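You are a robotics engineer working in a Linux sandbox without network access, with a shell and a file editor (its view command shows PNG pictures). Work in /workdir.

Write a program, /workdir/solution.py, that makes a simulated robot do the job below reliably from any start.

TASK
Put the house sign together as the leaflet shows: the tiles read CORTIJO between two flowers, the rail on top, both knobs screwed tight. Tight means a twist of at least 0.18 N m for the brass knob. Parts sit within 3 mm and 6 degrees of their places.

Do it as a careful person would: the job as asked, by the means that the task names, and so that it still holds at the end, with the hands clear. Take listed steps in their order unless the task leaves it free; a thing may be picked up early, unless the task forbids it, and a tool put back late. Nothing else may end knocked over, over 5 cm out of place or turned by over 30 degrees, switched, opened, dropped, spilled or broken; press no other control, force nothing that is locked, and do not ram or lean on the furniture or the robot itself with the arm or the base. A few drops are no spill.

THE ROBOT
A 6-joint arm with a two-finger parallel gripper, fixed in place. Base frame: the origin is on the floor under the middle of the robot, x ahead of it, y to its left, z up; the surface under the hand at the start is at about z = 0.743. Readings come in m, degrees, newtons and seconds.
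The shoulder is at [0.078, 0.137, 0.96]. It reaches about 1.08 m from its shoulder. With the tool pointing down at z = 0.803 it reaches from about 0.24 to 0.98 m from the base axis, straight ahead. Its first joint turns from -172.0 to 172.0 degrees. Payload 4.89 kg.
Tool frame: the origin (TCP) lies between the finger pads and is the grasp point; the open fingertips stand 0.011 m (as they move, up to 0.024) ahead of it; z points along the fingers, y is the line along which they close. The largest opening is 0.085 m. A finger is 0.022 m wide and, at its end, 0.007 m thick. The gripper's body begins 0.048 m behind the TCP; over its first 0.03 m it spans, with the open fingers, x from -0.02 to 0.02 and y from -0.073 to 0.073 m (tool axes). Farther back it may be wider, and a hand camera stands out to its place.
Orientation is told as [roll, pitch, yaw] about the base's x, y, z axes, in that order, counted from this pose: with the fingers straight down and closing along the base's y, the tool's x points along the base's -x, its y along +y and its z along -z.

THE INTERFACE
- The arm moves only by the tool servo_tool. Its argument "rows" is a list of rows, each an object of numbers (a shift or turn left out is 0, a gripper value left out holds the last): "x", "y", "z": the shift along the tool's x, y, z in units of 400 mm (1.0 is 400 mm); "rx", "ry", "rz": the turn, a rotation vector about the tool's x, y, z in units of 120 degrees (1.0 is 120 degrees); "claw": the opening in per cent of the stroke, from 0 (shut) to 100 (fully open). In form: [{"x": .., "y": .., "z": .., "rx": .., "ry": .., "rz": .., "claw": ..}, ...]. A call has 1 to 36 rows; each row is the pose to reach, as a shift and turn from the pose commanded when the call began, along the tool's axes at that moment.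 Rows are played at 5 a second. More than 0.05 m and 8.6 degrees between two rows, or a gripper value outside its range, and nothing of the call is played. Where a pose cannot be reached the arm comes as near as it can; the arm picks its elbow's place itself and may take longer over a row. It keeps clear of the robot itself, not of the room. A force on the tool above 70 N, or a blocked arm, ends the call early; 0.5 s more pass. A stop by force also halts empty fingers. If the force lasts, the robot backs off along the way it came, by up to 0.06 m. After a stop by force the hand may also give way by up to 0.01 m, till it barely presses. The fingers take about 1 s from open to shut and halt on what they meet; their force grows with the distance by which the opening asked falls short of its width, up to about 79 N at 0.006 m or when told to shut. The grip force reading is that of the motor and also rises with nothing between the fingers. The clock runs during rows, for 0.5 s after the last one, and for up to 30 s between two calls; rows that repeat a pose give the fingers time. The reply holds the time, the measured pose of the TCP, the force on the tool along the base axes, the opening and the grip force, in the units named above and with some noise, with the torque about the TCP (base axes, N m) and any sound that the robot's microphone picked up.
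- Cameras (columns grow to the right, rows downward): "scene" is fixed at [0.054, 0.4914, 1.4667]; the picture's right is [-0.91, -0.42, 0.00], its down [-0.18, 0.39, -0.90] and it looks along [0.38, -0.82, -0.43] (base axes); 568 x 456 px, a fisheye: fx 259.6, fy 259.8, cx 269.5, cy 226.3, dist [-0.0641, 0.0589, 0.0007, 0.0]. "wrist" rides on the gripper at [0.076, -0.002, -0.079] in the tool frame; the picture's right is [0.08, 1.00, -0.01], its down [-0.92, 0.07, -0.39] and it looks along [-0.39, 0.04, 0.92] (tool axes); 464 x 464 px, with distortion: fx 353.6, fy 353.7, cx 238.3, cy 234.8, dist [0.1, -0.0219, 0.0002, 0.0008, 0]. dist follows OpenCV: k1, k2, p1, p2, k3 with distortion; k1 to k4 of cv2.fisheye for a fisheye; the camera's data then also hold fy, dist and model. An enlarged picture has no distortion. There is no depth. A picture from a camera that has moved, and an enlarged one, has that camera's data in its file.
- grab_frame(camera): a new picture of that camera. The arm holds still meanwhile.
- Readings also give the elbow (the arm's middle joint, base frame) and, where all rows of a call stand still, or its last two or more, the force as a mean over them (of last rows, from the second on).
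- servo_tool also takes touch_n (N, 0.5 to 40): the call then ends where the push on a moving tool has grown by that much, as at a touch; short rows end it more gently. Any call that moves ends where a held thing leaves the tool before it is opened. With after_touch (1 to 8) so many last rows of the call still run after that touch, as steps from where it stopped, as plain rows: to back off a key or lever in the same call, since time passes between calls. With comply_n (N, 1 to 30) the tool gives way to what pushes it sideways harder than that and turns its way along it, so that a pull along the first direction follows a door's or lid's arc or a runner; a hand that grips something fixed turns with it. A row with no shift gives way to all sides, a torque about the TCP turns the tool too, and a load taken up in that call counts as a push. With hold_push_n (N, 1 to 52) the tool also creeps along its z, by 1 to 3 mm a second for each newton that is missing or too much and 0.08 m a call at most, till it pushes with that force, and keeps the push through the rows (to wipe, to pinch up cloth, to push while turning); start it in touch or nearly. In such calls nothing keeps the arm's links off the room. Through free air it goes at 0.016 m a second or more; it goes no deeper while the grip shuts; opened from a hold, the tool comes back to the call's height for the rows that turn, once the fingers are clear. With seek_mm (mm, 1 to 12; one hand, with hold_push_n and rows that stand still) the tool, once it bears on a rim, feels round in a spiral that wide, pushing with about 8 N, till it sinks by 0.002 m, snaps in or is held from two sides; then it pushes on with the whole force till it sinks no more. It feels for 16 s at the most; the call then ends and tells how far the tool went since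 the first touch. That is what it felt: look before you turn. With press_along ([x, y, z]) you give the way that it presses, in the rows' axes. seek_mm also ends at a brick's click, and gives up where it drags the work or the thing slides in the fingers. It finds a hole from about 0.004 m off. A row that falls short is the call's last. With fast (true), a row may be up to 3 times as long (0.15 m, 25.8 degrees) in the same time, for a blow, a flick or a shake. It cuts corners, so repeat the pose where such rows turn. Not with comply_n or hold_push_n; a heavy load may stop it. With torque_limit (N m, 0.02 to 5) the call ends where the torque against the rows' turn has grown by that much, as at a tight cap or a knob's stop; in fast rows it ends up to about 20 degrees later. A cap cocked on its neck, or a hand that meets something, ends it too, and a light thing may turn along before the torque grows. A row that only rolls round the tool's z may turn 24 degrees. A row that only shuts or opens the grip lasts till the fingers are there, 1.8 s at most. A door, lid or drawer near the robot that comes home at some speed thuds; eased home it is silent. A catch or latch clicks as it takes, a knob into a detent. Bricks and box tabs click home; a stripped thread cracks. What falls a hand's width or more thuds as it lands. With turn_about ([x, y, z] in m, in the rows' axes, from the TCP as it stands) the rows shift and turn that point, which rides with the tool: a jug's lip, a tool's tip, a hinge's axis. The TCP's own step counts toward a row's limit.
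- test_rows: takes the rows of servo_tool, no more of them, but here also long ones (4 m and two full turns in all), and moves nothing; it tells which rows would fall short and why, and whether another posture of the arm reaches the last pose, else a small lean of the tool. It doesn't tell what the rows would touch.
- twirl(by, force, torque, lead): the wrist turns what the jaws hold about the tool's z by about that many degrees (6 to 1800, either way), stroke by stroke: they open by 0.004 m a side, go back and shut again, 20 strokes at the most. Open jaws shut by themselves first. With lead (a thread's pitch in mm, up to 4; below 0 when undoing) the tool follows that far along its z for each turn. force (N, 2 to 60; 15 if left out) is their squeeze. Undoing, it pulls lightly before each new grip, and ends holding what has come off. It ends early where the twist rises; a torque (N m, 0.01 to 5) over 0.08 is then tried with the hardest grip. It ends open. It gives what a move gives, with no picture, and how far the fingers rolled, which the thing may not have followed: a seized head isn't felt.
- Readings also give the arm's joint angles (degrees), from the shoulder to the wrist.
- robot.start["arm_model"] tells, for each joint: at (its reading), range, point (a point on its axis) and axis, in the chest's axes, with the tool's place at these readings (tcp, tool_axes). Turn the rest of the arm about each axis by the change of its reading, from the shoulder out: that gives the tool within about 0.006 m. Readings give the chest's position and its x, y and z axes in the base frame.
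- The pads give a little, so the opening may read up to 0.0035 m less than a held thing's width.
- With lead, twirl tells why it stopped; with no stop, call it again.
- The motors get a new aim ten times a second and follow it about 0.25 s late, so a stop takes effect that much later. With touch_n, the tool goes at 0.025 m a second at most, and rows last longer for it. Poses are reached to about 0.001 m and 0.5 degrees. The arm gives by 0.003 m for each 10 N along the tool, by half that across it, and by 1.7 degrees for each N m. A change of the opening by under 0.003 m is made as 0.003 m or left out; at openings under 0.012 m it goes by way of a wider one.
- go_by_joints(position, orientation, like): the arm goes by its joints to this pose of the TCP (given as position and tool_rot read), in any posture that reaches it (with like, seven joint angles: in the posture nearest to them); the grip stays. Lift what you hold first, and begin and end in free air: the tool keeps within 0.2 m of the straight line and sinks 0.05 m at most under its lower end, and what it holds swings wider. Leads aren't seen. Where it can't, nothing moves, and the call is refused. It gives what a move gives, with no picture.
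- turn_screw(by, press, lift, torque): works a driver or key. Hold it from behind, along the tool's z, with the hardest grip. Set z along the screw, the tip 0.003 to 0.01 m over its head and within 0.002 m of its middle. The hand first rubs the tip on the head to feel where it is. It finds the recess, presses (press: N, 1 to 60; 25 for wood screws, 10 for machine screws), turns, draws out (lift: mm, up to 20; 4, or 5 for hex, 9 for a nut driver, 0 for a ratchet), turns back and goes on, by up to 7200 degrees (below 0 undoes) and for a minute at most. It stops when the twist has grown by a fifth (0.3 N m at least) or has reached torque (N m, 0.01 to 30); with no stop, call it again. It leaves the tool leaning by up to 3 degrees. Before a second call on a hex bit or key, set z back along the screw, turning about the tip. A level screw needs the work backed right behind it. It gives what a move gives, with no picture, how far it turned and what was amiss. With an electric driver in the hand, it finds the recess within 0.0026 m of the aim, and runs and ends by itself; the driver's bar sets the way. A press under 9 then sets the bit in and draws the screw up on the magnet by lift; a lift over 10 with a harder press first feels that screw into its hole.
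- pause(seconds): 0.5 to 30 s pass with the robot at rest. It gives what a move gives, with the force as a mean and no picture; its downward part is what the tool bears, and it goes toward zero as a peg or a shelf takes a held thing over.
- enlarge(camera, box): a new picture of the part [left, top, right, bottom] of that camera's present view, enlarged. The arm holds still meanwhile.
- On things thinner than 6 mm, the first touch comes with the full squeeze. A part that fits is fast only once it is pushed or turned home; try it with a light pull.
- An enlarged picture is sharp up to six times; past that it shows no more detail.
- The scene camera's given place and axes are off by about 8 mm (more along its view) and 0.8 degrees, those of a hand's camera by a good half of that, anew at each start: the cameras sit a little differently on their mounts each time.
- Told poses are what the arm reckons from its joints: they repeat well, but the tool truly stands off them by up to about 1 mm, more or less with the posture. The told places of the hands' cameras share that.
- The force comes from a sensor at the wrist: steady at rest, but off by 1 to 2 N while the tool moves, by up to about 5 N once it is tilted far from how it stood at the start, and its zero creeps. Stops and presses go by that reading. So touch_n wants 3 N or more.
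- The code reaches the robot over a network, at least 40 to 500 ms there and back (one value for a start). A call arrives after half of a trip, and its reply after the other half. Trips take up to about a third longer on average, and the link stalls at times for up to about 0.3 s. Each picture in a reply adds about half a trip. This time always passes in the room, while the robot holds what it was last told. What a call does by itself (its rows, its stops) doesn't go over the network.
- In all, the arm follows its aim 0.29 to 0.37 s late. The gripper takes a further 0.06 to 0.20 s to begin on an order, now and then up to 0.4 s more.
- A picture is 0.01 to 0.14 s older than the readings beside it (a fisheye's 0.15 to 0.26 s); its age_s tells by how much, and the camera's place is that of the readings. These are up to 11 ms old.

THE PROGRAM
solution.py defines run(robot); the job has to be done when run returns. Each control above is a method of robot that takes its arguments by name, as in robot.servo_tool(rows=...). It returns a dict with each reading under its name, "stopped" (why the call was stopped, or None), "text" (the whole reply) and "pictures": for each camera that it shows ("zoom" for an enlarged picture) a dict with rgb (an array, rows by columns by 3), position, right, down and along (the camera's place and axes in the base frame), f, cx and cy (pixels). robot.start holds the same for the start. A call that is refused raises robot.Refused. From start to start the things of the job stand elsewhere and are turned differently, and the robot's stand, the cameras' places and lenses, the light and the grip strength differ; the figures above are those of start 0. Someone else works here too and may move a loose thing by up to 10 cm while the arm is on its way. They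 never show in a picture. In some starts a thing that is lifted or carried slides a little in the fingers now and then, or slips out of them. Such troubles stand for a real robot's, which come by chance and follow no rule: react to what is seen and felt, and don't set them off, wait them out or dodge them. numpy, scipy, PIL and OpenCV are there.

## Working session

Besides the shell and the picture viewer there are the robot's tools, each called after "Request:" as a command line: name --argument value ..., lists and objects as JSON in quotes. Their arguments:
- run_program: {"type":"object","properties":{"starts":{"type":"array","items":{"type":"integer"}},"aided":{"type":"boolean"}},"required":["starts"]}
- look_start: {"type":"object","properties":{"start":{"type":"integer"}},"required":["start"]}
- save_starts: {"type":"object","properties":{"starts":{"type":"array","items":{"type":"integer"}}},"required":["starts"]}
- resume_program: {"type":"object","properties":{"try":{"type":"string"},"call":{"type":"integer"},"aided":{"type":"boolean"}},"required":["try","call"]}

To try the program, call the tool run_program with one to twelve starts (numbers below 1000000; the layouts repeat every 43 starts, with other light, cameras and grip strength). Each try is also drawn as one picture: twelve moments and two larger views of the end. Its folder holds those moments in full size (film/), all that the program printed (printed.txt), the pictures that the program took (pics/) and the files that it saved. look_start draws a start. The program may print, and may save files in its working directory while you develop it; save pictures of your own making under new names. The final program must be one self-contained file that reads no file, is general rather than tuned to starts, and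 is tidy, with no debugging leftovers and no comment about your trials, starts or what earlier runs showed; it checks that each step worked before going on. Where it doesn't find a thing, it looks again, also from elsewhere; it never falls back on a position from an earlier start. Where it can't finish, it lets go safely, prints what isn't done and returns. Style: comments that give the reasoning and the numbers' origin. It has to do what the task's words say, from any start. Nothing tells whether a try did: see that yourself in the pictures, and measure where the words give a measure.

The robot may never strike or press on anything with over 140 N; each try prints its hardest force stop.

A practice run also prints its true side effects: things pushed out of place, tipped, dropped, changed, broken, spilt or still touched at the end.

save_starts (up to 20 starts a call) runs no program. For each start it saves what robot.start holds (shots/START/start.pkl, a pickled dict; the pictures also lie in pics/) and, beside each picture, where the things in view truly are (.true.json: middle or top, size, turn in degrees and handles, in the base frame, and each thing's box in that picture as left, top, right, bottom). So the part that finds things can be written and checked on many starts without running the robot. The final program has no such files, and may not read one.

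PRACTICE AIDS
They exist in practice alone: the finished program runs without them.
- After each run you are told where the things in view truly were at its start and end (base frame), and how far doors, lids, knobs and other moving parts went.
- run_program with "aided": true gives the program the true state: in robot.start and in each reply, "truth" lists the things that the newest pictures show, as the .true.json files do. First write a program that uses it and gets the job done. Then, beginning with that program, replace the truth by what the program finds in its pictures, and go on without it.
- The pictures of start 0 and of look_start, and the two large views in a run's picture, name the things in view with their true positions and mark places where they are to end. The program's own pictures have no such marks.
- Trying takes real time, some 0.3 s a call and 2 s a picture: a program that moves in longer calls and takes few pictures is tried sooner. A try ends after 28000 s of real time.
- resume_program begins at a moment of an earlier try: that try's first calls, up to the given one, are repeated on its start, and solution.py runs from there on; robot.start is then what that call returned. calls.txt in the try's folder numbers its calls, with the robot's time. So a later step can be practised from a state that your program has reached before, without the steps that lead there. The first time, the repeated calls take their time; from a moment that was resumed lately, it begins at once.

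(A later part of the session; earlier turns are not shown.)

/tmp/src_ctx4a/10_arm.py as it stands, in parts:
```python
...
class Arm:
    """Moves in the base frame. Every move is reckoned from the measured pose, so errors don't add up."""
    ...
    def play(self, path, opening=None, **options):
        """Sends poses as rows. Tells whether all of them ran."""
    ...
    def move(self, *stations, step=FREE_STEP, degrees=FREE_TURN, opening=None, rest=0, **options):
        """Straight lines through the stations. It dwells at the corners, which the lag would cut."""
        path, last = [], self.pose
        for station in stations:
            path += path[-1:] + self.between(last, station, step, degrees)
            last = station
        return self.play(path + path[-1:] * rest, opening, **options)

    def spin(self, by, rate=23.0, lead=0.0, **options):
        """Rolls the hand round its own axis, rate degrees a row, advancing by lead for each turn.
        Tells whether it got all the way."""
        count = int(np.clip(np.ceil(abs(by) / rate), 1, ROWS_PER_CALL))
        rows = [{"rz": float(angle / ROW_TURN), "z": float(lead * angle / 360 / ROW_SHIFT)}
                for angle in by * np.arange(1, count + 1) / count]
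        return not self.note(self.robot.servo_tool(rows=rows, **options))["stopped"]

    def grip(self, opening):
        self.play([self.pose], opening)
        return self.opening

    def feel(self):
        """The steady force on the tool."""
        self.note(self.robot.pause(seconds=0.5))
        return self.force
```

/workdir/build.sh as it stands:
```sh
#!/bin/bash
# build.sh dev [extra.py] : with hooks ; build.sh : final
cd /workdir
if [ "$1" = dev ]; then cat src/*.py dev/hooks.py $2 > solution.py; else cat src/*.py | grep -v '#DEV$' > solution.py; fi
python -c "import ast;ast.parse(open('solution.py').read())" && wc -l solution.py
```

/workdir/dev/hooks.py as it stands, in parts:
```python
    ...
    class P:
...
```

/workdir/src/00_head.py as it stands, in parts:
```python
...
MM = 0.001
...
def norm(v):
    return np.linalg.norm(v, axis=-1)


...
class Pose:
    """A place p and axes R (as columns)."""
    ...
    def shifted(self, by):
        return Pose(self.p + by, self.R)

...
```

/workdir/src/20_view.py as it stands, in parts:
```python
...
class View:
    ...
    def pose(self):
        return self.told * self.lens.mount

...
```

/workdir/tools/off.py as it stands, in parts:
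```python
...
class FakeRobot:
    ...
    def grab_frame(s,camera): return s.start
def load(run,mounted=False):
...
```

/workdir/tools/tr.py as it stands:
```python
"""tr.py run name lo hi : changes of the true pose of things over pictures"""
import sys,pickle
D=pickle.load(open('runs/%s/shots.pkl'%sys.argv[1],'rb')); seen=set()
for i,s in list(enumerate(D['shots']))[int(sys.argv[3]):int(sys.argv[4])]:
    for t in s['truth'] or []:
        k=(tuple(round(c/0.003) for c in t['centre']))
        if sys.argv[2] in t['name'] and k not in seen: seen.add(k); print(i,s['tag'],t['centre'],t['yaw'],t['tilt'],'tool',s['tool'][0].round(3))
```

Request:
run_program --starts '[8612,23,25,28]' --aided true

```text
start 8612: the program ran to its end; ended at 1742 s after 768 calls; force stops 1, the hardest at 70 N; side effects: none; picture: runs/029_start8612/film.png
truly, at the start (base frame, m): iron sign frame middle [0.585, 0.339, 0.783], turned 177.0 degrees; flower tile middle [0.606, 0.042, 0.774], turned 68.0 degrees; letter c tile middle [0.552, 0.568, 0.774], turned 76.0 degrees; letter o tile middle [0.532, 0.484, 0.774], turned 76.0 degrees; letter r tile middle [0.551, 0.655, 0.774], turned 71.0 degrees; letter t tile middle [0.629, 0.178, 0.774], turned 71.0 degrees; letter i tile middle [0.603, 0.099, 0.774], turned 74.0 degrees; letter j tile middle [0.616, 0.138, 0.774], turned -108.0 degrees; letter o tile middle [0.563, 0.61, 0.774], turned 76.0 degrees; flower tile middle [0.542, 0.526, 0.774], turned 73.0 degrees; top rail middle [0.72, 0.571, 0.745], turned -100.0 degrees; brass knob middle [0.83, 0.179, 0.751], turned 52.0 degrees; brass knob middle [0.779, 0.06, 0.755], turned -64.0 degrees
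truly, at the end (base frame, m): iron sign frame middle [0.585, 0.341, 0.783], turned 177.0 degrees; flower tile middle [0.453, 0.347, 0.78], turned 178.0 degrees; letter c tile middle [0.684, 0.336, 0.78], turned 177.0 degrees; letter o tile middle [0.486, 0.346, 0.78], turned 178.0 degrees; letter r tile middle [0.618, 0.339, 0.78], turned 177.0 degrees; letter t tile middle [0.585, 0.341, 0.78], turned 177.0 degrees; letter i tile middle [0.552, 0.342, 0.78], turned 177.0 degrees; letter j tile middle [0.518, 0.344, 0.78], turned 177.0 degrees; letter o tile middle [0.651, 0.338, 0.78], turned 177.0 degrees; flower tile middle [0.717, 0.335, 0.78], turned 177.0 degrees; top rail middle [0.476, 0.227, 0.745], turned -165.0 degrees; brass knob middle [0.83, 0.179, 0.751], turned 52.0 degrees; brass knob middle [0.779, 0.06, 0.755], turned -64.0 degrees; short tile holder middle [0.609, 0.119, 0.747], turned -109.0 degrees
truly, parts that move: kitchen light switch turns from -10 (shut) to 10 (open) degrees: 10 at the start, 10 to 10 on the way, 10 at the end; pantry light switch turns from -10 (shut) to 10 (open) degrees: 10 at the start, 10 to 10 on the way, 10 at the end
hold [-0.2 -0.  -3.8] [0. 0. 0.] 0.56 0.83 TRUE [ 0.6 -0.  -3.2] tilt 0 SLIP
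hold [-0.9  0.  -5.4] [0. 0. 0.] 0.56 0.85 TRUE [ 0.7 -0.2 -3.6] tilt 1 SLIP
Trouble with the rail: the fingers shut to 0.6 mm at the rail.
hold [0.  0.2 0.6] [-0.  0. -0.] 0.85 0.85 TRUE [-21.6  -1.2  -0.3] tilt 104 SLIP
Trouble with the rail: the fingers shut to 2.6 mm at the rail.
Trouble with the rail: the fingers shut to 1.6 mm at the rail.
Trouble with the rail: the fingers shut to 1.9 mm at the rail.
Not done: the rail, starting the left knob, starting the right knob, tightening the knobs, the last check of t
real 1292 pics 267 calls 501

start 23: the program ran to its end; ended at 1881 s after 770 calls; force stops 1, the hardest at 86 N; side effects: none; picture: runs/029_start23/film.png
truly, at the start (base frame, m): iron sign frame middle [0.673, 0.291, 0.784], turned -165.0 degrees; flower tile middle [0.699, 0.473, 0.775], turned 88.0 degrees; letter c tile middle [0.562, 0.072, 0.775], turned 83.0 degrees; letter o tile middle [0.703, 0.608, 0.775], turned 88.0 degrees; letter r tile middle [0.595, 0.138, 0.775], turned -100.0 degrees; letter t tile middle [0.7, 0.518, 0.775], turned 88.0 degrees; letter i tile middle [0.574, 0.016, 0.775], turned 80.0 degrees; letter j tile middle [0.702, 0.563, 0.775], turned 88.0 degrees; letter o tile middle [0.705, 0.653, 0.775], turned 88.0 degrees; flower tile middle [0.588, 0.097, 0.775], turned -100.0 degrees; top rail middle [0.814, 0.583, 0.745], turned 111.0 degrees; brass knob middle [0.679, 0.138, 0.755], turned -92.0 degrees; brass knob middle [0.719, 0.012, 0.751], turned -28.0 degrees; short tile holder middle [0.585, 0.077, 0.746], turned -100.0 degrees; long tile holder middle [0.702, 0.563, 0.746], turned -92.0 degrees
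truly, at the end (base frame, m): iron sign frame middle [0.673, 0.289, 0.784], turned -165.0 degrees; flower tile middle [0.805, 0.326, 0.781], turned -165.0 degrees; letter c tile middle [0.772, 0.317, 0.781], turned -165.0 degrees; letter o tile middle [0.573, 0.262, 0.781], turned -165.0 degrees; letter r tile middle [0.706, 0.299, 0.781], turned -164.0 degrees; letter t tile middle [0.672, 0.289, 0.781], turned -165.0 degrees; letter i tile middle [0.64, 0.28, 0.781], turned -165.0 degrees; letter j tile middle [0.607, 0.271, 0.781], turned -165.0 degrees; letter o tile middle [0.739, 0.308, 0.781], turned -165.0 degrees; flower tile middle [0.541, 0.253, 0.781], turned -165.0 degrees; top rail middle [0.673, 0.289, 0.811], turned -165.0 degrees; brass knob middle [0.832, 0.333, 0.834], turned 147.0 degrees; brass knob middle [0.514, 0.246, 0.834], turned -46.0 degrees; long tile holder middle [0.703, 0.563, 0.746], turned -92.0 degrees; short tile holder middle [0.585, 0.077, 0.746], turned -100.0 degrees
Trouble with the rail: a move ended early: stopped in row 26: the force on the tool passed its limit at 86 N (
The knobs are tightened to 0.39 and 0.30 N m.
The sign is put together.
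real 1466 pics 223 calls 547

start 25: the program ran to its end; ended at 1984 s after 956 calls; force stops 0; side effects: none; picture: runs/029_start25/film.png
truly, at the start (base frame, m): iron sign frame middle [0.863, 0.313, 0.775], turned -85.0 degrees; flower tile middle [0.611, 0.218, 0.766], turned 129.0 degrees; letter c tile middle [0.598, 0.505, 0.767], turned 115.0 degrees; letter o tile middle [0.631, 0.49, 0.767], turned 118.0 degrees; letter r tile middle [0.652, 0.452, 0.767], turned -60.0 degrees; letter t tile middle [0.668, 0.146, 0.766], turned -52.0 degrees; letter i tile middle [0.582, 0.253, 0.766], turned 129.0 degrees; letter j tile middle [0.64, 0.182, 0.766], turned 129.0 degrees; letter o tile middle [0.673, 0.414, 0.767], turned 119.0 degrees; flower tile middle [0.701, 0.363, 0.767], turned 119.0 degrees; top rail middle [0.74, 0.643, 0.737], turned -105.0 degrees; brass knob middle [0.756, 0.105, 0.747], turned -108.0 degrees; brass knob middle [0.776, -0.048, 0.743], turned -152.0 degrees; short tile holder middle [0.625, 0.2, 0.739], turned -51.0 degrees; kitchen light switch middle [0.555, -0.291, 1.172], turned to 10.0 degrees (shut -10.0, open 10.0); pantry light switch middle [0.426, -0.301, 1.172], turned to 10.0 degrees (shut -10.0, open 10.0)
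truly, at the end (base frame, m): iron sign frame middle [0.693, 0.547, 0.775], turned 149.0 degrees; flower tile middle [0.579, 0.615, 0.773], turned 149.0 degrees; letter c tile middle [0.778, 0.497, 0.773], turned 149.0 degrees; letter o tile middle [0.607, 0.598, 0.773], turned 149.0 degrees; letter r tile middle [0.721, 0.53, 0.773], turned 149.0 degrees; letter t tile middle [0.693, 0.547, 0.773], turned 149.0 degrees; letter i tile middle [0.664, 0.564, 0.773], turned 149.0 degrees; letter j tile middle [0.635, 0.581, 0.773], turned 149.0 degrees; letter o tile middle [0.75, 0.513, 0.773], turned 149.0 degrees; flower tile middle [0.807, 0.48, 0.773], turned 149.0 degrees; top rail middle [0.693, 0.547, 0.801], turned -31.0 degrees; brass knob middle [0.83, 0.465, 0.824], turned 56.0 degrees; brass knob middle [0.556, 0.629, 0.828], turned 9.0 degrees; long tile holder middle [0.604, 0.674, 0.739], turned -31.0 degrees; short tile holder middle [0.584, 0.178, 0.739], turned -56.0 degrees
truly, parts that move: kitchen light switch turns from -10 (shut) to 10 (open) degrees: 10 at the start, 10 to 10 on the way, 10 at the end; pantry light switch turns from -10 (shut) to 10 (open) degrees: 10 at the start, 10 to 10 on the way, 10 at the end
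hold [ 0.1  0.  -3.6] [0. 0. 0.] 0.56 0.90 TRUE [ 1.1  0.  -3.2] tilt 0 SLIP
Trouble with starting the left knob: the fingers shut to 0.0 mm at the knob.
Trouble with tightening the knobs: the frame isn't where it was.
Trouble with tightening the knobs: the frame isn't where it was.
Trouble with tightening the knobs: the frame isn't where it was.
Trouble with tightening the knobs: the frame isn't where it was.
Trouble with tightening the knobs: the frame isn't where it was.
Not done: tightening the knobs, the last check of the tiles.
real 1604 pics 264 calls 692

start 28: the program ran to its end; ended at 1510 s after 626 calls; force stops 0; side effects: none; picture: runs/029_start28/film.png
truly, at the start (base frame, m): iron sign frame middle [0.861, 0.252, 0.785], turned -80.0 degrees; flower tile middle [0.601, 0.424, 0.777], turned 73.0 degrees; letter c tile middle [0.649, 0.582, 0.777], turned 73.0 degrees; letter o tile middle [0.637, 0.542, 0.777], turned 73.0 degrees; letter r tile middle [0.563, 0.171, 0.777], turned -111.0 degrees; letter t tile middle [0.578, 0.21, 0.777], turned 69.0 degrees; letter i tile middle [0.594, 0.249, 0.777], turned -111.0 degrees; letter j tile middle [0.625, 0.503, 0.777], turned 75.0 degrees; letter o tile middle [0.547, 0.132, 0.777], turned -111.0 degrees; flower tile middle [0.613, 0.463, 0.777], turned 73.0 degrees; top rail middle [0.736, 0.701, 0.749], turned -99.0 degrees; brass knob middle [0.776, 0.177, 0.755], turned -11.0 degrees
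truly, at the end (base frame, m): 
truly, parts that move: kitchen light switch turns from -10 (shut) to 10 (open) degrees: 10 at the start, 10 to 10 on the way, 10 at the end; pantry light switch turns from -10 (shut) to 10 (open) degrees: 10 at the start, 10 to 10 on the way, 10 at the end
hold [ 0.   0.1 -0. ] [ 0. -0. -0.] 0.46 0.45 TRUE [ 0.4 -0.3  1. ] tilt 41 SLIP
hold [ -0.1 -12.1   3. ] [ 0.  -0.  -0.2] 0.51 0.66 TRUE [ 0.2 -0.4  0.5] tilt 38 SLIP
Trouble with the rail: the fingers shut to 1.5 mm at the rail.
Trouble with the rail: the fingers shut to 0.8 mm at the rail.
Trouble with the rail: the fingers shut to 0.0 mm at the rail.
Trouble with the rail: the fingers shut to 0.0 mm at the rail.
Not done: the rail, starting the left knob, starting the right knob, tightening the knobs, the last check of t
real 1069 pics 218 calls 408
```

```bash
cd /workdir && awk '/== starting the left knob/{f=1} f' runs/029_start25/log.txt | cut -c1-230 | head -70; sed -n 1,30p runs/029_start25/log.txt | grep -n "frame" | cut -c1-200
```

```text
== starting the left knob call 526 pic 164 t 1226.3 real 908
  measure frame [0.1 0.1 0. ] [ 0.    0.   -0.08] m 0.97
Trouble with starting the left knob: the fingers shut to 0.0 mm at the knob.
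  measure frame [-0.4 -1.   0. ] [0.   0.   0.09] m 0.97
  enter 178 knob [0.7325 0.0345 0.7308] yaw 0.0 up 1.00 m 0.74 | true brass knob [0.5 0.5] yaw -113.0 tilt 0 z 0.731
  measure frame [-0.5  0.1  0. ] [ 0.    0.   -0.02] m 0.97
  picked knob x0 g9 z3 w25 t0 l0 look [-0.6 -0.3  0. ] [0. 0. 0.] m 0.93 w -0.2
  hold [ 0.5  0.  -0.2] [0. 0. 0.] 0.85 0.94 TRUE [-0.1  0.2  0.1] tilt 0
  over [0.7 0.4 0. ] 0.92
  lower [-0.2 -0.5 -1.4] stopped in row 8: the force on the tool changed by as much as was asked; the commanded pose now lies on the row's line, as far along as the tool got
  turned 1341.7 [0.8306, 0.4706, 0.8381] [-0.2, 0.0, -142.2] F [-0.7, 0.6, 2.8] T [-0.02, -0.02, 0.01] w 0.024 83.6 
   [ 0.6  0.7 -2.4] None
  pulled 1345.0 [0.8309, 0.4707, 0.8381] [-0.2, 0.0, -142.1] F [0.0, 0.1, -1.4] T [-0.05, 0.03, -0.04] w 0.024 83.7 {'stopped in row 9': "the force on the tool changed by as much as was asked; the commanded pose now lies on the ro
   [ 0.9  0.8 -2.4] stopped in row 9: the force on the tool changed by as much as was asked; the commanded pose now lies on the row's line, as far along as the tool got
== starting the right knob call 582 pic 183 t 1348.1 real 1001
  measure frame [0.4 0.8 0. ] [ 0.    0.   -0.28] m 0.98
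  picked knob x0 g9 z10 w25 t0 l0 look [-0.  -0.9 -0.7] [-0.33  0.    0.  ] m 0.91 w -0.2
  hold [-0.5  0.  -0.5] [0. 0. 0.] 0.64 0.84 TRUE [-1.4  0.7  0.4] tilt 90
  lower [ 0.5 -0.7 -0.3] stopped in row 13: the force on the tool changed by as much as was asked; the commanded pose now lies on the row's line, as far along as the tool got
  enter 189 knob [0.5684 0.386  0.743 ] yaw -142.7 up 0.00 m 0.77 | true brass knob [3.  3.7] yaw 127.0 tilt 90 z 0.731
  picked knob x0 g9 z10 w25 t30 l0 look [-0.   0.5 -0.8] [ 0.31 -0.   -0.  ] m 0.95 w -0.2
  hold [-0.5 -0.   0.4] [0. 0. 0.] 0.77 0.93 TRUE [-0.3  0.2  1.4] tilt 0
  lower [ 0.3 -0.  -1. ] stopped in row 13: the force on the tool changed by as much as was asked; the commanded pose now lies on the row's line, as far along as the tool got
  enter 193 knob [0.5599 0.3757 0.7308] yaw 0.0 up 1.00 m 0.73 | true brass knob [-0.1  0.7] yaw 123.0 tilt 0 z 0.731
  picked knob x0 g9 z3 w25 t0 l0 look [-0.2 -0.8  0. ] [0. 0. 0.] m 0.93 w -0.6
  hold [0.7 0.  0.1] [0. 0. 0.] 0.64 0.93 TRUE [-0.6 -0.4  0.4] tilt 0
  over [-0.6  0.2  0. ] 0.91
  lower [-0.7 -0.2 -1.5] stopped in row 8: the force on the tool changed by as much as was asked; the commanded pose now lies on the row's line, as far along as the tool got
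  turned 1467.6 [0.8837, 0.1557, 0.838] [0.0, -0.1, -163.5] F [2.6, 0.2, 1.9] T [-0.04, -0.27, -0.01] w 0.024 84.3 
   [ 0.9 -0.3 -2.6] None
  pulled 1470.8 [0.8841, 0.1557, 0.8381] [0.0, -0.3, -163.4] F [-0.5, 0.1, -1.5] T [-0.09, -0.07, 0.0] w 0.024 84.2 {'stopped in row 9': "the force on the tool changed by as much as was asked; the commanded pose now lies on the ro
   [ 1.3 -0.3 -2.5] stopped in row 9: the force on the tool changed by as much as was asked; the commanded pose now lies on the row's line, as far along as the tool got
== tightening the knobs call 640 pic 196 t 1474.0 real 1110
  measure frame [1.  0.8 0. ] [0.   0.   0.22] m 0.95
  gap [-0.5 -0.2  5.2] 0.83
  stroke 164.8 0.0244 12.6 [1.2 1.4 3.2] [-0.04  0.03  0.02] None
  stroke 164.9 0.0244 20.1 [ 0.5 -0.2 -0.1] [-0.05  0.01  0.02] None
  stroke 165.0 0.024 21.9 [ 0.4  0.1 -0.5] [-0.05  0.08  0.01] None
  stroke 164.9 0.0244 11.9 [ 0.2  0.4 -0.2] [-0.07  0.02  0.  ] None
  stroke 61.9 0.0244 20.0 [ 0.5  1.4 -0.2] [-0.24 -0.01 -0.09] stopped in row 17: the torque grew by the amount asked; the commanded pose is now the measured one
  twists [-0.08, 0.23, 0.06, 0.18, -0.04, 0.12, 0.39, 0.36, 0.26, -0.11, -0.04, 0.1, 0.29, -0.02, 0.17, 0.19, 0.22] -0.02
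  measure frame [6.  3.9 0. ] [ 0.    0.   -3.04] m 0.38
Trouble with tightening the knobs: the frame isn't where it was.
  measure frame [-0.1 -0.8  0. ] [0.   0.   0.01] m 0.95
  frame ('frame [0.8109 0.3118 0.7308] yaw -97.0 up 1.00 m 0.95 | true iron sign frame [-0.1 -0.2] yaw -97.0 tilt 0 z 0.731', 0.9912) table 0.7308
  measure frame [0.1 0.1 0. ] [0.   0.   0.02] m 0.92
  gap [-0.   0.1  0.9] 0.75
  stroke -163.8 0.0244 23.8 [0.6 0.4 0. ] [-0.05  0.11 -0.27] stopped in row 2: the torque grew by the amount asked; the commanded pose is now the measured one
  twists [0.28, 0.33, 0.11, 0.29, -0.08, 0.15, 0.16, 0.15, 0.08, -0.06, 0.12, 0.3] -0.01
  measure frame [ 4.3 -6.8  0. ] [ 0.    0.   -2.61] m 0.36
Trouble with tightening the knobs: the frame isn't where it was.
  measure frame [ 0.6 -0.3  0. ] [ 0.    0.   -0.01] m 0.98
  frame ('frame [0.7507 0.331  0.7308] yaw -120.2 up 1.00 m 0.98 | true iron sign frame [-0.3 -1. ] yaw -120.0 tilt 0 z 0.731', 0.9912) table 0.7308
  measure frame [-0.1 -0.1  0. ] [ 0.    0.   -0.02] m 0.96
  gap [-0.3 -0.4  0.7] 0.75
  stroke -164.7 0.0244 12.3 [ 1.6  1.3 -0.6] [-0.07  0.1  -0.17] stopped in row 2: the torque grew by the amount asked; the commanded pose is now the measured one
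  twists [0.1, 0.36, 0.06, 0.26, 0.11, 0.24, 0.15, 0.14, 0.26, 0.3, 0.15, 0.17, 0.15, 0.22, 0.09, 0.16, 0.17, 0.12, 0.22, 0.33] 0.0
  measure frame [-3.2 -4.1  0. ] [ 0.    0.   -2.62] m 0.33
Trouble with tightening the knobs: the frame isn't where it was.
  measure frame [-0.1  0.3  0. ] [0.   0.   0.07] m 0.96
  frame ('frame [0.6835 0.4063 0.7308] yaw -157.7 up 1.00 m 0.96 | true iron sign frame [ 0.5 -0.7] yaw -158.0 tilt 0 z 0.731', 0.9912) table 0.7308
  measure frame [ 0.1 -0.   0. ] [ 0.    0.   -0.03] m 0.96
  gap [-0.1 -0.8  0.7] 0.86
  stroke -164.8 0.0244 21.1 [ 0.6  0.2 -0.8] [ 0.01  0.1  -0.16] stopped in row 2: the torque grew by the amount asked; the commanded pose is now the measured one
  twists [0.15, 0.34, 0.16, 0.44, 0.25, 0.13, 0.18, 0.19, 0.28, 0.28, 0.23, 0.31, 0.13] -0.01
  measure frame [ 6.  -3.4  0. ] [ 0.    0.   -0.39] m 0.38
Trouble with tightening the knobs: the frame isn't where it was.
  measure frame [0.5 0.1 0. ] [0.   0.   0.06] m 0.96
  frame ('frame [0.6712 0.4767 0.7308] yaw 176.2 up 1.00 m 0.96 | true iron sign frame [ 0.2 -0.3] yaw 176.0 tilt 0 z 0.731', 0.9912) table 0.7308
  measure frame [ 0.1 -0.   0. ] [ 0.    0.   -0.02] m 0.97
4:  measure frame [-0.1 -0.2  0. ] [0. 0. 0.] m 0.96
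5:  frame ('frame [0.8634 0.3128 0.7308] yaw -84.5 up 1.00 m 0.96 | true iron sign frame [ 0.4 -0.2] yaw -85.0 tilt 0 z 0.731', 0.9912) table 0.7308
18:== bringing the frame within reach call 86 pic 41 t 205.4 real 168
19:  picked frame x0 g9 z10 w14 t0 l0 look [-0.  -0.1  0. ] [0. 0. 0.] m 0.91 w -0.4
21:  measure frame [-1.4 -0.4  0. ] [0.   0.   0.22] m 0.94
```

View /workdir/runs/029_start25/film.png

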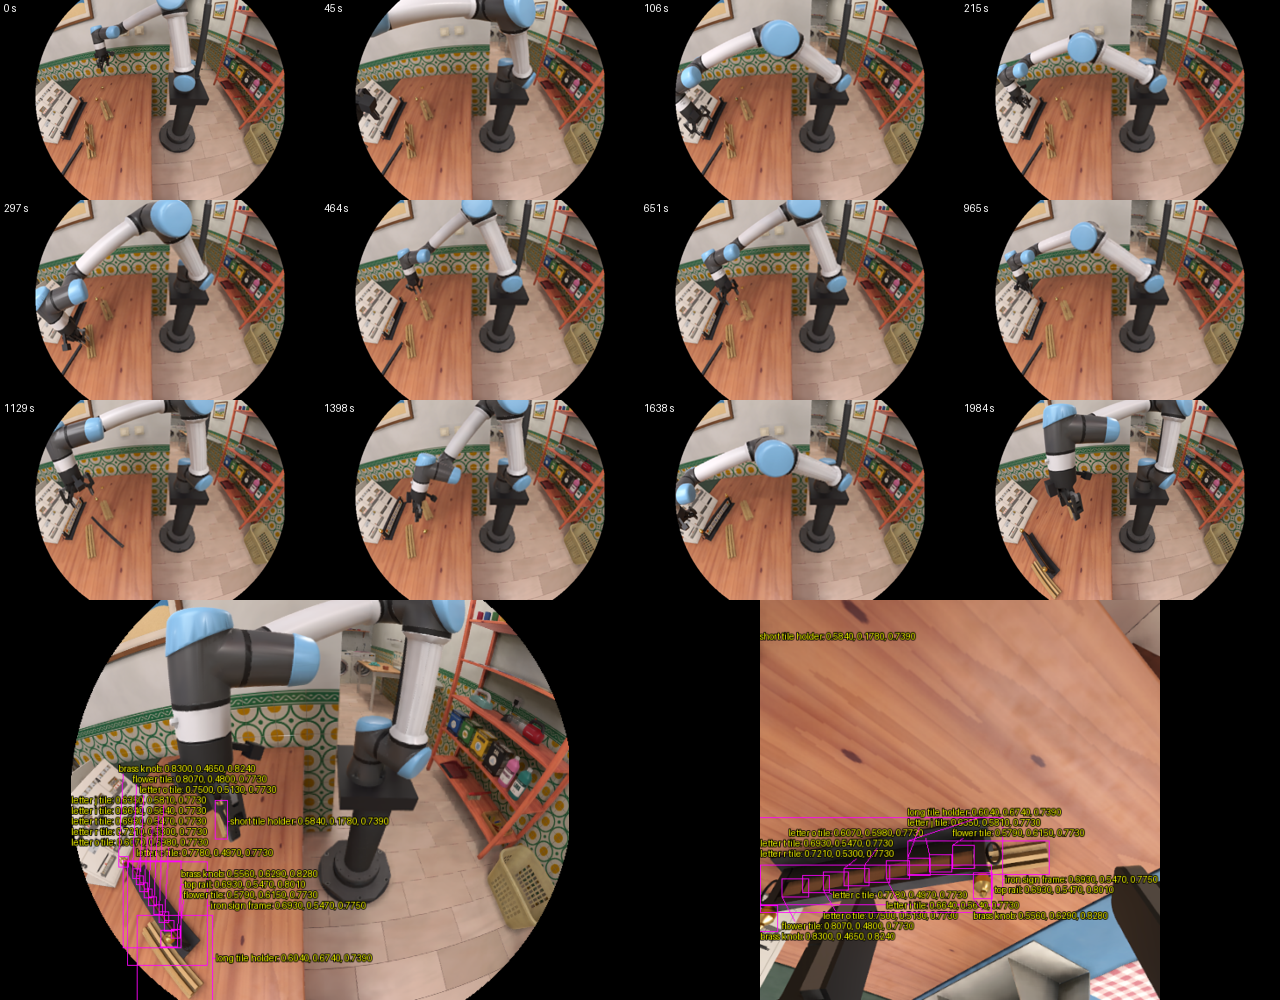

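```bash
cd /workdir; cat dev/exp9.py; awk 'NR>=668 && NR<=690' runs/029_start25/calls.txt | cut -c1-170; grep -h "twists" runs/027_*/log.txt runs/029_start23/log.txt | cut -c1-200
```

```text
def run(robot):
    robot.start['arm_model']=MODEL
    a=Arm(robot); P=builtins.print
    tool=a.pose
    def yaw():
        r=robot.grab_frame(camera='wrist')
        k=[t for t in r['truth'] if 'knob' in t['name'] and t['centre'][2]>0.8]
        return k[0]['yaw'] if k else None
    def st(tag): P(tag,'%.0f'%a.roll,a.torque[2],yaw(),'|',end=' ')
    st('zero'); a.grip(0); st('grip'); P(a.reply['grip_force'])
    for i in range(14): a.spin(3); st('')
    P(); a.feel(); st('rest'); a.spin(40,5); st('slow40'); a.spin(46,23); st('quick46'); P()
    a.spin(40,5,torque_limit=0.1); st('lim'); P(a.reply['stopped'])
    for dz in (-2,2,5):
        a.grip(0.035); a.spin(-165-a.roll); a.move(tool.shifted(dz*MM*Z)); a.grip(0); st('dz %d w %.4f g %.0f'%(dz,a.opening,a.reply['grip_force']))
        for i in range(6): a.spin(5); st('')
        P()
    a.grip(0.035); a.spin(-165-a.roll); a.move(tool); a.spin(200); a.grip(0); st('undo')
    for i in range(14): a.spin(-3); st('')
    P()
668 1543.1 s servo_tool
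669 1544.3 s servo_tool
670 1549.5 s servo_tool
671 1550.7 s servo_tool
672 1554.5 s servo_tool
673 1555.4 s servo_tool
674 1556.9 s servo_tool
675 1560.8 s servo_tool
676 1562.1 s servo_tool
677 1564.8 s servo_tool
678 1565.9 s pause
679 1566.8 s servo_tool
680 1567.7 s servo_tool
681 1568.6 s servo_tool
682 1570.3 s servo_tool
683 1571.2 s servo_tool
684 1572.0 s servo_tool
685 1572.9 s servo_tool
686 1573.8 s servo_tool
687 1574.7 s servo_tool
688 1575.6 s servo_tool
689 1576.5 s servo_tool
690 1577.4 s servo_tool
  twists [0.03, -0.04, 0.25, 0.23, 0.33, 0.33, 0.42] -0.01
  twists [0.29, 0.28, 0.35, 0.35] -0.02
  twists [0.28, 0.22, 0.25, 0.33, 0.49] 0.01
  twists [0.19, 0.18, 0.35, 0.26, 0.24, 0.57] 0.0
  twists [-0.01, 0.13, 0.2, 0.25, 0.17, 0.08, 0.27, 0.38, 0.37, 0.21] 0.0
  twists [0.18, 0.33, 0.3, 0.16, 0.29, 0.5] -0.01
  twists [0.38, 0.49, 0.47] -0.03
  twists [0.35, 0.42, 0.5] -0.01
  twists [0.33, 0.29, 0.39, 0.44] -0.01
  twists [0.05, 0.14, 0.14, 0.19, 0.2, 0.22, 0.25, 0.3, 0.24, 0.25, 0.36, 0.44] -0.02
  twists [0.09, 0.15, 0.2, 0.01, 0.08, 0.28, 0.3, 0.17, 0.24, 0.37, 0.56] 0.0
  twists [0.02, -0.01, 0.15, 0.25, 0.18, 0.33, 0.13, 0.22, 0.41, 0.36, 0.47] 0.0
  twists [0.34, 0.35, 0.44, 0.41] 0.02
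  twists [0.06, 0.12, 0.14, 0.21, 0.28, 0.24, 0.33, 0.36] 0.02
  twists [0.0, 0.17, 0.03, 0.22, 0.1, 0.3, 0.19, 0.38, 0.27, 0.28, 0.42] 0.0
  twists [0.06, -0.03, 0.06, 0.15, 0.33, 0.28, 0.3, 0.34] 0.0
  twists [0.32, 0.29, 0.39, 0.42] 0.0
  twists [0.15, 0.17, 0.22, 0.24, 0.3, 0.12, 0.38, 0.34, 0.47] 0.0
  twists [0.04, 0.11, 0.09, 0.2, 0.18, 0.17, 0.25, 0.26, 0.26, 0.32, 0.34, 0.37] -0.01
  twists [0.25, 0.22, 0.24, 0.29, 0.33, 0.35] -0.03
  twists [-0.07, 0.31, 0.31, 0.13, 0.21, 0.46, 0.27, 0.36] 0.0
  twists [0.16, 0.29, 0.04, 0.08, 0.17, 0.14, 0.2, 0.54, 0.33] 0.01
  twists [0.33, 0.34, 0.32, 0.31] -0.02
  twists [0.09, 0.03, 0.12, 0.14, 0.18, 0.2, 0.25, 0.3, 0.28, 0.3, 0.3, 0.37] -0.01
  twists [0.34, 0.39, 0.4, 0.42] 0.0
  twists [0.11, 0.09, 0.17, 0.21, 0.2, 0.2, 0.31, 0.29, 0.41] 0.0
```

```bash
cd /workdir && for r in runs/02[5789]_*; do echo -n "${r#runs/} "; grep -A1 "twists" $r/log.txt | grep measure | sed 's/.*\] \[//; s/\] m.*//' | awk '{printf "%s ", $3}'; echo; done | paste - - -; awk '/== the rail/{f=1} f' runs/029_start23/log.txt | cut -c1-260 | head -14
```

```text
025_start26 -0.25 -0.23 	025_start27 0.07 0.07 	025_start32 0. 0.05 
027_start12928 0.12 -0.06 	027_start17234 -0.46 -0.41 	027_start21535 -0.27 0.02 
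027_start25837 0.01 0.06 	027_start30138 0. -0.25 	027_start34439 0.15 -0.09 
027_start38709 -0.23 -0.01 	027_start43030 0.2 -0.14 	027_start4323 -0. 0.02 
027_start47316 -0.09 -0.03 	027_start51613 -0.22 -0.1 	027_start8625 0.07 -0.08 
028_start12919 0.13 -0.02 	028_start17215 	028_start4303 0.03 -0.06 
028_start8612 	029_start23 -0.07 0.17 	029_start25 -3.04 -2.61 -2.62 -0.39 -0.54 
029_start28 	029_start8612 	
== the rail call 464 pic 154 t 1176.3 real 862
  measure frame [0.1 0.1 0. ] [0.   0.   0.11] m 0.96
  measure rail [-0.4 -0.  -0. ] [-0.    0.    0.09] m 0.97
  picked rail x0 g8 z-6 w18 t18 l-4 look [-0.   0.4 -0. ] [0. 0. 0.] m 0.92 w 0.5
  lower [-0.1 -0.2 -0.1] stopped in row 10: the force on the tool changed by as much as was asked; the commanded pose now lies on the row's line, as far along as the tool got
  measure rail [ 0.1  0.4 -0. ] [-0.    0.    0.25] m 0.94
  picked rail x0 g8 z-6 w18 t-30 l0 look [-0.  -0.4  0. ] [0. 0. 0.] m 0.91 w -0.0
   ! 500 1269.4 [0.5075, 0.3292, 0.8402] 0.0183 {'stopped in row 26': 'the force on the tool passed its limit at 86 N (the readings are from after the stop); the commanded pose is now the measured one'}
Trouble with the rail: a move ended early: stopped in row 26: the force on the tool passed its limit at 86 N (the readings are from after the stop); the commanded pose is now the measured one.
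  measure frame [-1.   0.9  0. ] [0.   0.   0.14] m 0.94
  enter 168 rail [0.8136 0.5839 0.7456] yaw 107.8 up 1.00 m 0.81 | true top rail [-0.4 -0.1] yaw 108.0 tilt 0 z 0.738
  measure frame [-0.2 -0.2  0. ] [0.   0.   0.01] m 0.95
  measure rail [-0.6 -0.1 -0. ] [-0.   0.   0.1] m 0.96
  picked rail x0 g8 z-6 w18 t-30 l0 look [-0.  0. -0.] [0. 0. 0.] m 0.89 w -0.0
```

```bash
cd /workdir && cat > dev/exp10.py <<'EOF'

def run(robot):
    robot.start['arm_model']=MODEL
    a=Arm(robot); P=builtins.print
    tool=a.pose
    def tr():
        r=robot.grab_frame(camera='wrist')
        k=[t for t in r['truth'] if 'knob' in t['name'] and norm(np.array(t['centre'][:2])-a.pose.p[:2])<0.03]
        f=[t for t in r['truth'] if 'frame' in t['name']]
        return (k[0]['yaw'] if k else None), (f and (f[0]['centre'],f[0]['yaw'],f[0]['tilt']))
    def st(tag,t=True): P(tag,'%.0f'%a.roll,a.force,a.torque,a.reply['grip_force'],tr() if t else '')
    st('zero'); a.grip(0); a.feel(); st('grip')
    for i in range(5):
        a.spin(3); st('',False); a.feel(); st(' rest')
    for i in range(3): a.feel(); st(' rest',i==2)
    for push in (10,20):
        a.grip(0.036); a.move(Pose(tool.p,a.pose.R)); a.grip(0)
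        a.play([a.pose]*8,hold_push_n=push); st('push %d dz %.1f'%(push,(a.pose.p[2]-tool.p[2])*1000))
        for i in range(7): a.spin(3,hold_push_n=push); st(' dz %.1f'%((a.pose.p[2]-tool.p[2])*1000),i%2==0)
    a.grip(0.036); a.move(Pose(tool.p,a.pose.R)); a.grip(0)
    for i in range(3): a.move(a.pose.shifted(-3*MM*X)); a.feel(); st('drag')
EOF
python - <<'EOF'
import pickle
m=pickle.load(open('/workdir/shots/25/start.pkl','rb'))['arm_model']
open('/tmp/model25.py','w').write('MODEL=%r\n'%m)
EOF
cat /tmp/model25.py dev/exp10.py > /tmp/x.py; ./build.sh dev /tmp/x.py
```

```text
2231 solution.py
```

Request:
resume_program --try "029_start25" --call 681 --aided true

```text
start 25: the program ran to its end; ended at 1622 s after 67 calls; force stops 0; side effects: sign rail is still touched; sign knob0 is still touched; picture: runs/030_start25/film.png
truly, at the start (base frame, m): iron sign frame middle [0.863, 0.313, 0.775], turned -85.0 degrees; flower tile middle [0.611, 0.218, 0.766], turned 129.0 degrees; letter c tile middle [0.598, 0.505, 0.767], turned 115.0 degrees; letter o tile middle [0.631, 0.49, 0.767], turned 118.0 degrees; letter r tile middle [0.652, 0.452, 0.767], turned -60.0 degrees; letter t tile middle [0.668, 0.146, 0.766], turned -52.0 degrees; letter i tile middle [0.582, 0.253, 0.766], turned 129.0 degrees; letter j tile middle [0.64, 0.182, 0.766], turned 129.0 degrees; letter o tile middle [0.673, 0.414, 0.767], turned 119.0 degrees; flower tile middle [0.701, 0.363, 0.767], turned 119.0 degrees; top rail middle [0.74, 0.643, 0.737], turned -105.0 degrees; brass knob middle [0.756, 0.105, 0.747], turned -108.0 degrees; brass knob middle [0.776, -0.048, 0.743], turned -152.0 degrees; short tile holder middle [0.625, 0.2,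 0.739], turned -51.0 degrees; kitchen light switch middle [0.555, -0.291, 1.172], turned to 10.0 degrees (shut -10.0, open 10.0); pantry light switch middle [0.426, -0.301, 1.172], turned to 10.0 degrees (shut -10.0, open 10.0)
truly, at the end (base frame, m): iron sign frame middle [0.768, 0.319, 0.775], turned -111.0 degrees; flower tile middle [0.721, 0.195, 0.773], turned -111.0 degrees; letter c tile middle [0.803, 0.412, 0.773], turned -111.0 degrees; letter o tile middle [0.733, 0.227, 0.773], turned -111.0 degrees; letter r tile middle [0.78, 0.35, 0.773], turned -111.0 degrees; letter t tile middle [0.769, 0.32, 0.773], turned -111.0 degrees; letter i tile middle [0.757, 0.288, 0.773], turned -111.0 degrees; letter j tile middle [0.745, 0.257, 0.773], turned -111.0 degrees; letter o tile middle [0.791, 0.381, 0.773], turned -111.0 degrees; flower tile middle [0.815, 0.443, 0.773], turned -111.0 degrees; top rail middle [0.768, 0.32, 0.801], turned 69.0 degrees; brass knob middle [0.825, 0.468, 0.824], turned 165.0 degrees; brass knob middle [0.712, 0.171, 0.828], turned 109.0 degrees; long tile holder middle [0.652, 0.452, 0.739], turned -61.0 degrees; sign leaflet middle [1.035, 0.343, 0.862], turned -82.0 degrees; short tile holder middle [0.619, 0.195, 0.739], turned -55.0 degrees
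truly, parts that move: kitchen light switch turns from -10 (shut) to 10 (open) degrees: 10 at the start, 10 to 10 on the way, 10 at the end; pantry light switch turns from -10 (shut) to 10 (open) degrees: 10 at the start, 10 to 10 on the way, 10 at the end
51  0.32 -0.05] 83.8 (-144.0, ([0.857, 0.312, 0.775], -80.0, 0))
 -159 [-0.6 -0.4 -0.4] [ 0.42 -0.09  0.01] 83.8 
 rest -159 [-0.78  0.27  0.72] [-0.31  0.25 -0.11] 83.3 (-147.0, ([0.857, 0.312, 0.775], -80.0, 0))
 -156 [ 0.4  0.2 -0.6] [ 0.58 -0.15  0.14] 83.4 
 rest -156 [-0.38  0.01  1.  ] [-0.3  -0.05  0.18] 83.2 (-150.0, ([0.856, 0.312, 0.775], -81.0, 0))
 -153 [ 1.2 -0.6  0. ] [ 0.93 -0.08  0.17] 83.8 
 rest -153 [-0.03 -0.23  0.79] [ 0.08 -0.02  0.22] 83.3 (-153.0, ([0.855, 0.312, 0.775], -81.0, 0))
 -150 [-1.7 -1.3  2.7] [-0.11  0.31 -0.05] 83.4 
 rest -150 [-0.12 -0.28  0.85] [ 0.52 -0.04 -0.16] 83.8 (-156.0, ([0.853, 0.312, 0.775], -82.0, 0))
 rest -150 [-0.16  0.02  0.89] [-0.77  0.18 -0.25] 83.2 
 rest -150 [ 0.01 -0.23  0.96] [-0.29  0.13 -0.24] 83.8 
 rest -150 [-0.03 -0.14  0.88] [-0.78  0.31 -0.24] 83.6 (-156.0, ([0.853, 0.312, 0.775], -82.0, 0))
push 10 dz -0.3 -150 [-0.95 -0.37  8.38] [0.   0.07 0.19] 83.3 (-156.0, ([0.852, 0.311, 0.775], -82.0, 0))
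 dz -0.3 -148 [0.8 2.2 8. ] [-0.46  0.04  0.33] 83.1 (-159.0, ([0.852, 0.312, 0.775], -82.0, 0))
 dz -0.5 -145 [1.4 1.6 6.7] [-0.92 -0.01  0.26] 83.8 
 dz -0.5 -142 [2.1 1.8 6.8] [-0.54 -0.13  0.43] 83.6 (-164.0, ([0.849, 0.311, 0.775], -83.0, 0))
 dz -0.5 -139 [2.  1.  7.2] [0.47 0.02 0.43] 83.5 
 dz -0.5 -136 [2.6 0.5 6.5] [ 0.81 -0.36  0.36] 83.9 (-170.0, ([0.84, 0.311, 0.775], -87.0, 0))
 dz -0.5 -133 [-0.8  1.   7.9] [-0.47 -0.22  0.44] 84.2 
 dz -0.5 -130 [-1.8 -2.3  9.4] [0.03 0.07 0.13] 83.4 (-176.0, ([0.825, 0.31, 0.775], -92.0, 0))
push 20 dz -4.2 -129 [-1.03 -0.02 17.45] [-0.15  0.29  0.05] 83.5 (-176.0, ([0.825, 0.31, 0.775], -92.0, 0))
 dz -4.2 -127 [-0.8 -1.2 18.2] [0.27 0.12 0.42] 83.3 (-178.0, ([0.819, 0.311, 0.775], -94.0, 0))
 dz -4.2 -124 [-1.4 -1.8 20.5] [0.18 0.15 0.31] 83.9 
 dz -4.2 -121 [-0.2  0.7 19.4] [-0.87  0.47  0.28] 84.0 (176.0, ([0.804, 0.312, 0.775], -100.0, 0))
 dz -4.2 -118 [-1.5 -2.8 20.5] [-0.11  0.36  0.52] 83.9 
 dz -4.2 -115 [ 0.3  0.  18.7] [-0.42  0.52  0.41] 83.6 (170.0, ([0.788, 0.315, 0.775], -106.0, 0))
 dz -4.5 -112 [ 2.3  0.8 19.8] [-0.52  0.31  0.47] 83.6 
 dz -4.5 -109 [ 1.7 -0.7 17.3] [ 0.56 -0.51  0.42] 83.8 (164.0, ([0.773, 0.321, 0.775], -111.0, 0))
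drag -109 [ 4.55  1.7  12.46] [-0.48  0.49  0.1 ] 83.3 (164.0, ([0.772, 0.32, 0.775], -111.0, 0))
drag -109 [ 4.35  1.58 12.25] [-0.64  0.6   0.14] 84.0 (164.0, ([0.769, 0.319, 0.775], -111.0, 0))
drag -109 [ 4.9  -0.91 12.22] [-0.43  0.6   0.35] 83.6 (165.0, ([0.768, 0.319, 0.775], -111.0, 0))
```

```bash
cd /workdir; python tools/tr.py 029_start25 knob 196 264 2>&1 | cut -c1-150 | head -20; cat > dev/exp10.py <<'EOF'

def run(robot):
    robot.start['arm_model']=MODEL
    a=Arm(robot); P=builtins.print
    tool=a.pose; w=0.0246
    def rest(tag,n=6):
        T=[]
        for i in range(n): a.feel(); T.append(a.torque)
        P(tag,'%.0f'%a.roll,'g %.0f w %.1f'%(a.reply['grip_force'],a.opening*1000),a.force.round(1),np.mean(T,0).round(2),np.std(T,0).round(2))
    rest('open',3)
    for d in (2,3,4,5,6,24.6):
        a.grip(w+12*MM); a.grip(w-d*MM); rest('d %g'%d)
    for roll in (-135,-105,-75,-45):
        a.grip(w+12*MM); a.spin(roll-a.roll); a.move(Pose(tool.p,a.pose.R)); a.grip(0); rest('roll')
    a.grip(w+12*MM); a.spin(-165-a.roll)
    for dz in (-2,2,4,6):
        a.grip(w+12*MM); a.move(tool.shifted(dz*MM*Z)); a.grip(0); rest('dz %d'%dz)
    a.grip(w+12*MM)
EOF
cat /tmp/model25.py dev/exp10.py > /tmp/x.py; ./build.sh dev /tmp/x.py
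```

```text
196 measure [0.831, 0.47, 0.828] -42.0 0 tool [0.818 0.133 0.932]
196 measure [0.883, 0.156, 0.828] 140.0 0 tool [0.818 0.133 0.932]
200 measure [0.831, 0.47, 0.824] 179.0 0 tool [0.77  0.498 0.933]
200 measure [0.792, 0.154, 0.828] 123.0 0 tool [0.77  0.498 0.933]
213 measure [0.831, 0.469, 0.824] 153.0 0 tool [0.764 0.482 0.933]
213 measure [0.671, 0.194, 0.828] 100.0 0 tool [0.764 0.482 0.933]
226 measure [0.536, 0.347, 0.828] 63.0 0 tool [0.769 0.497 0.934]
248 measure [0.83, 0.466, 0.824] 85.0 0 tool [0.77  0.497 0.934]
248 measure [0.513, 0.488, 0.828] 36.0 0 tool [0.77  0.497 0.934]
261 measure [0.556, 0.629, 0.828] 9.0 0 tool [0.768 0.495 0.933]
2228 solution.py
```

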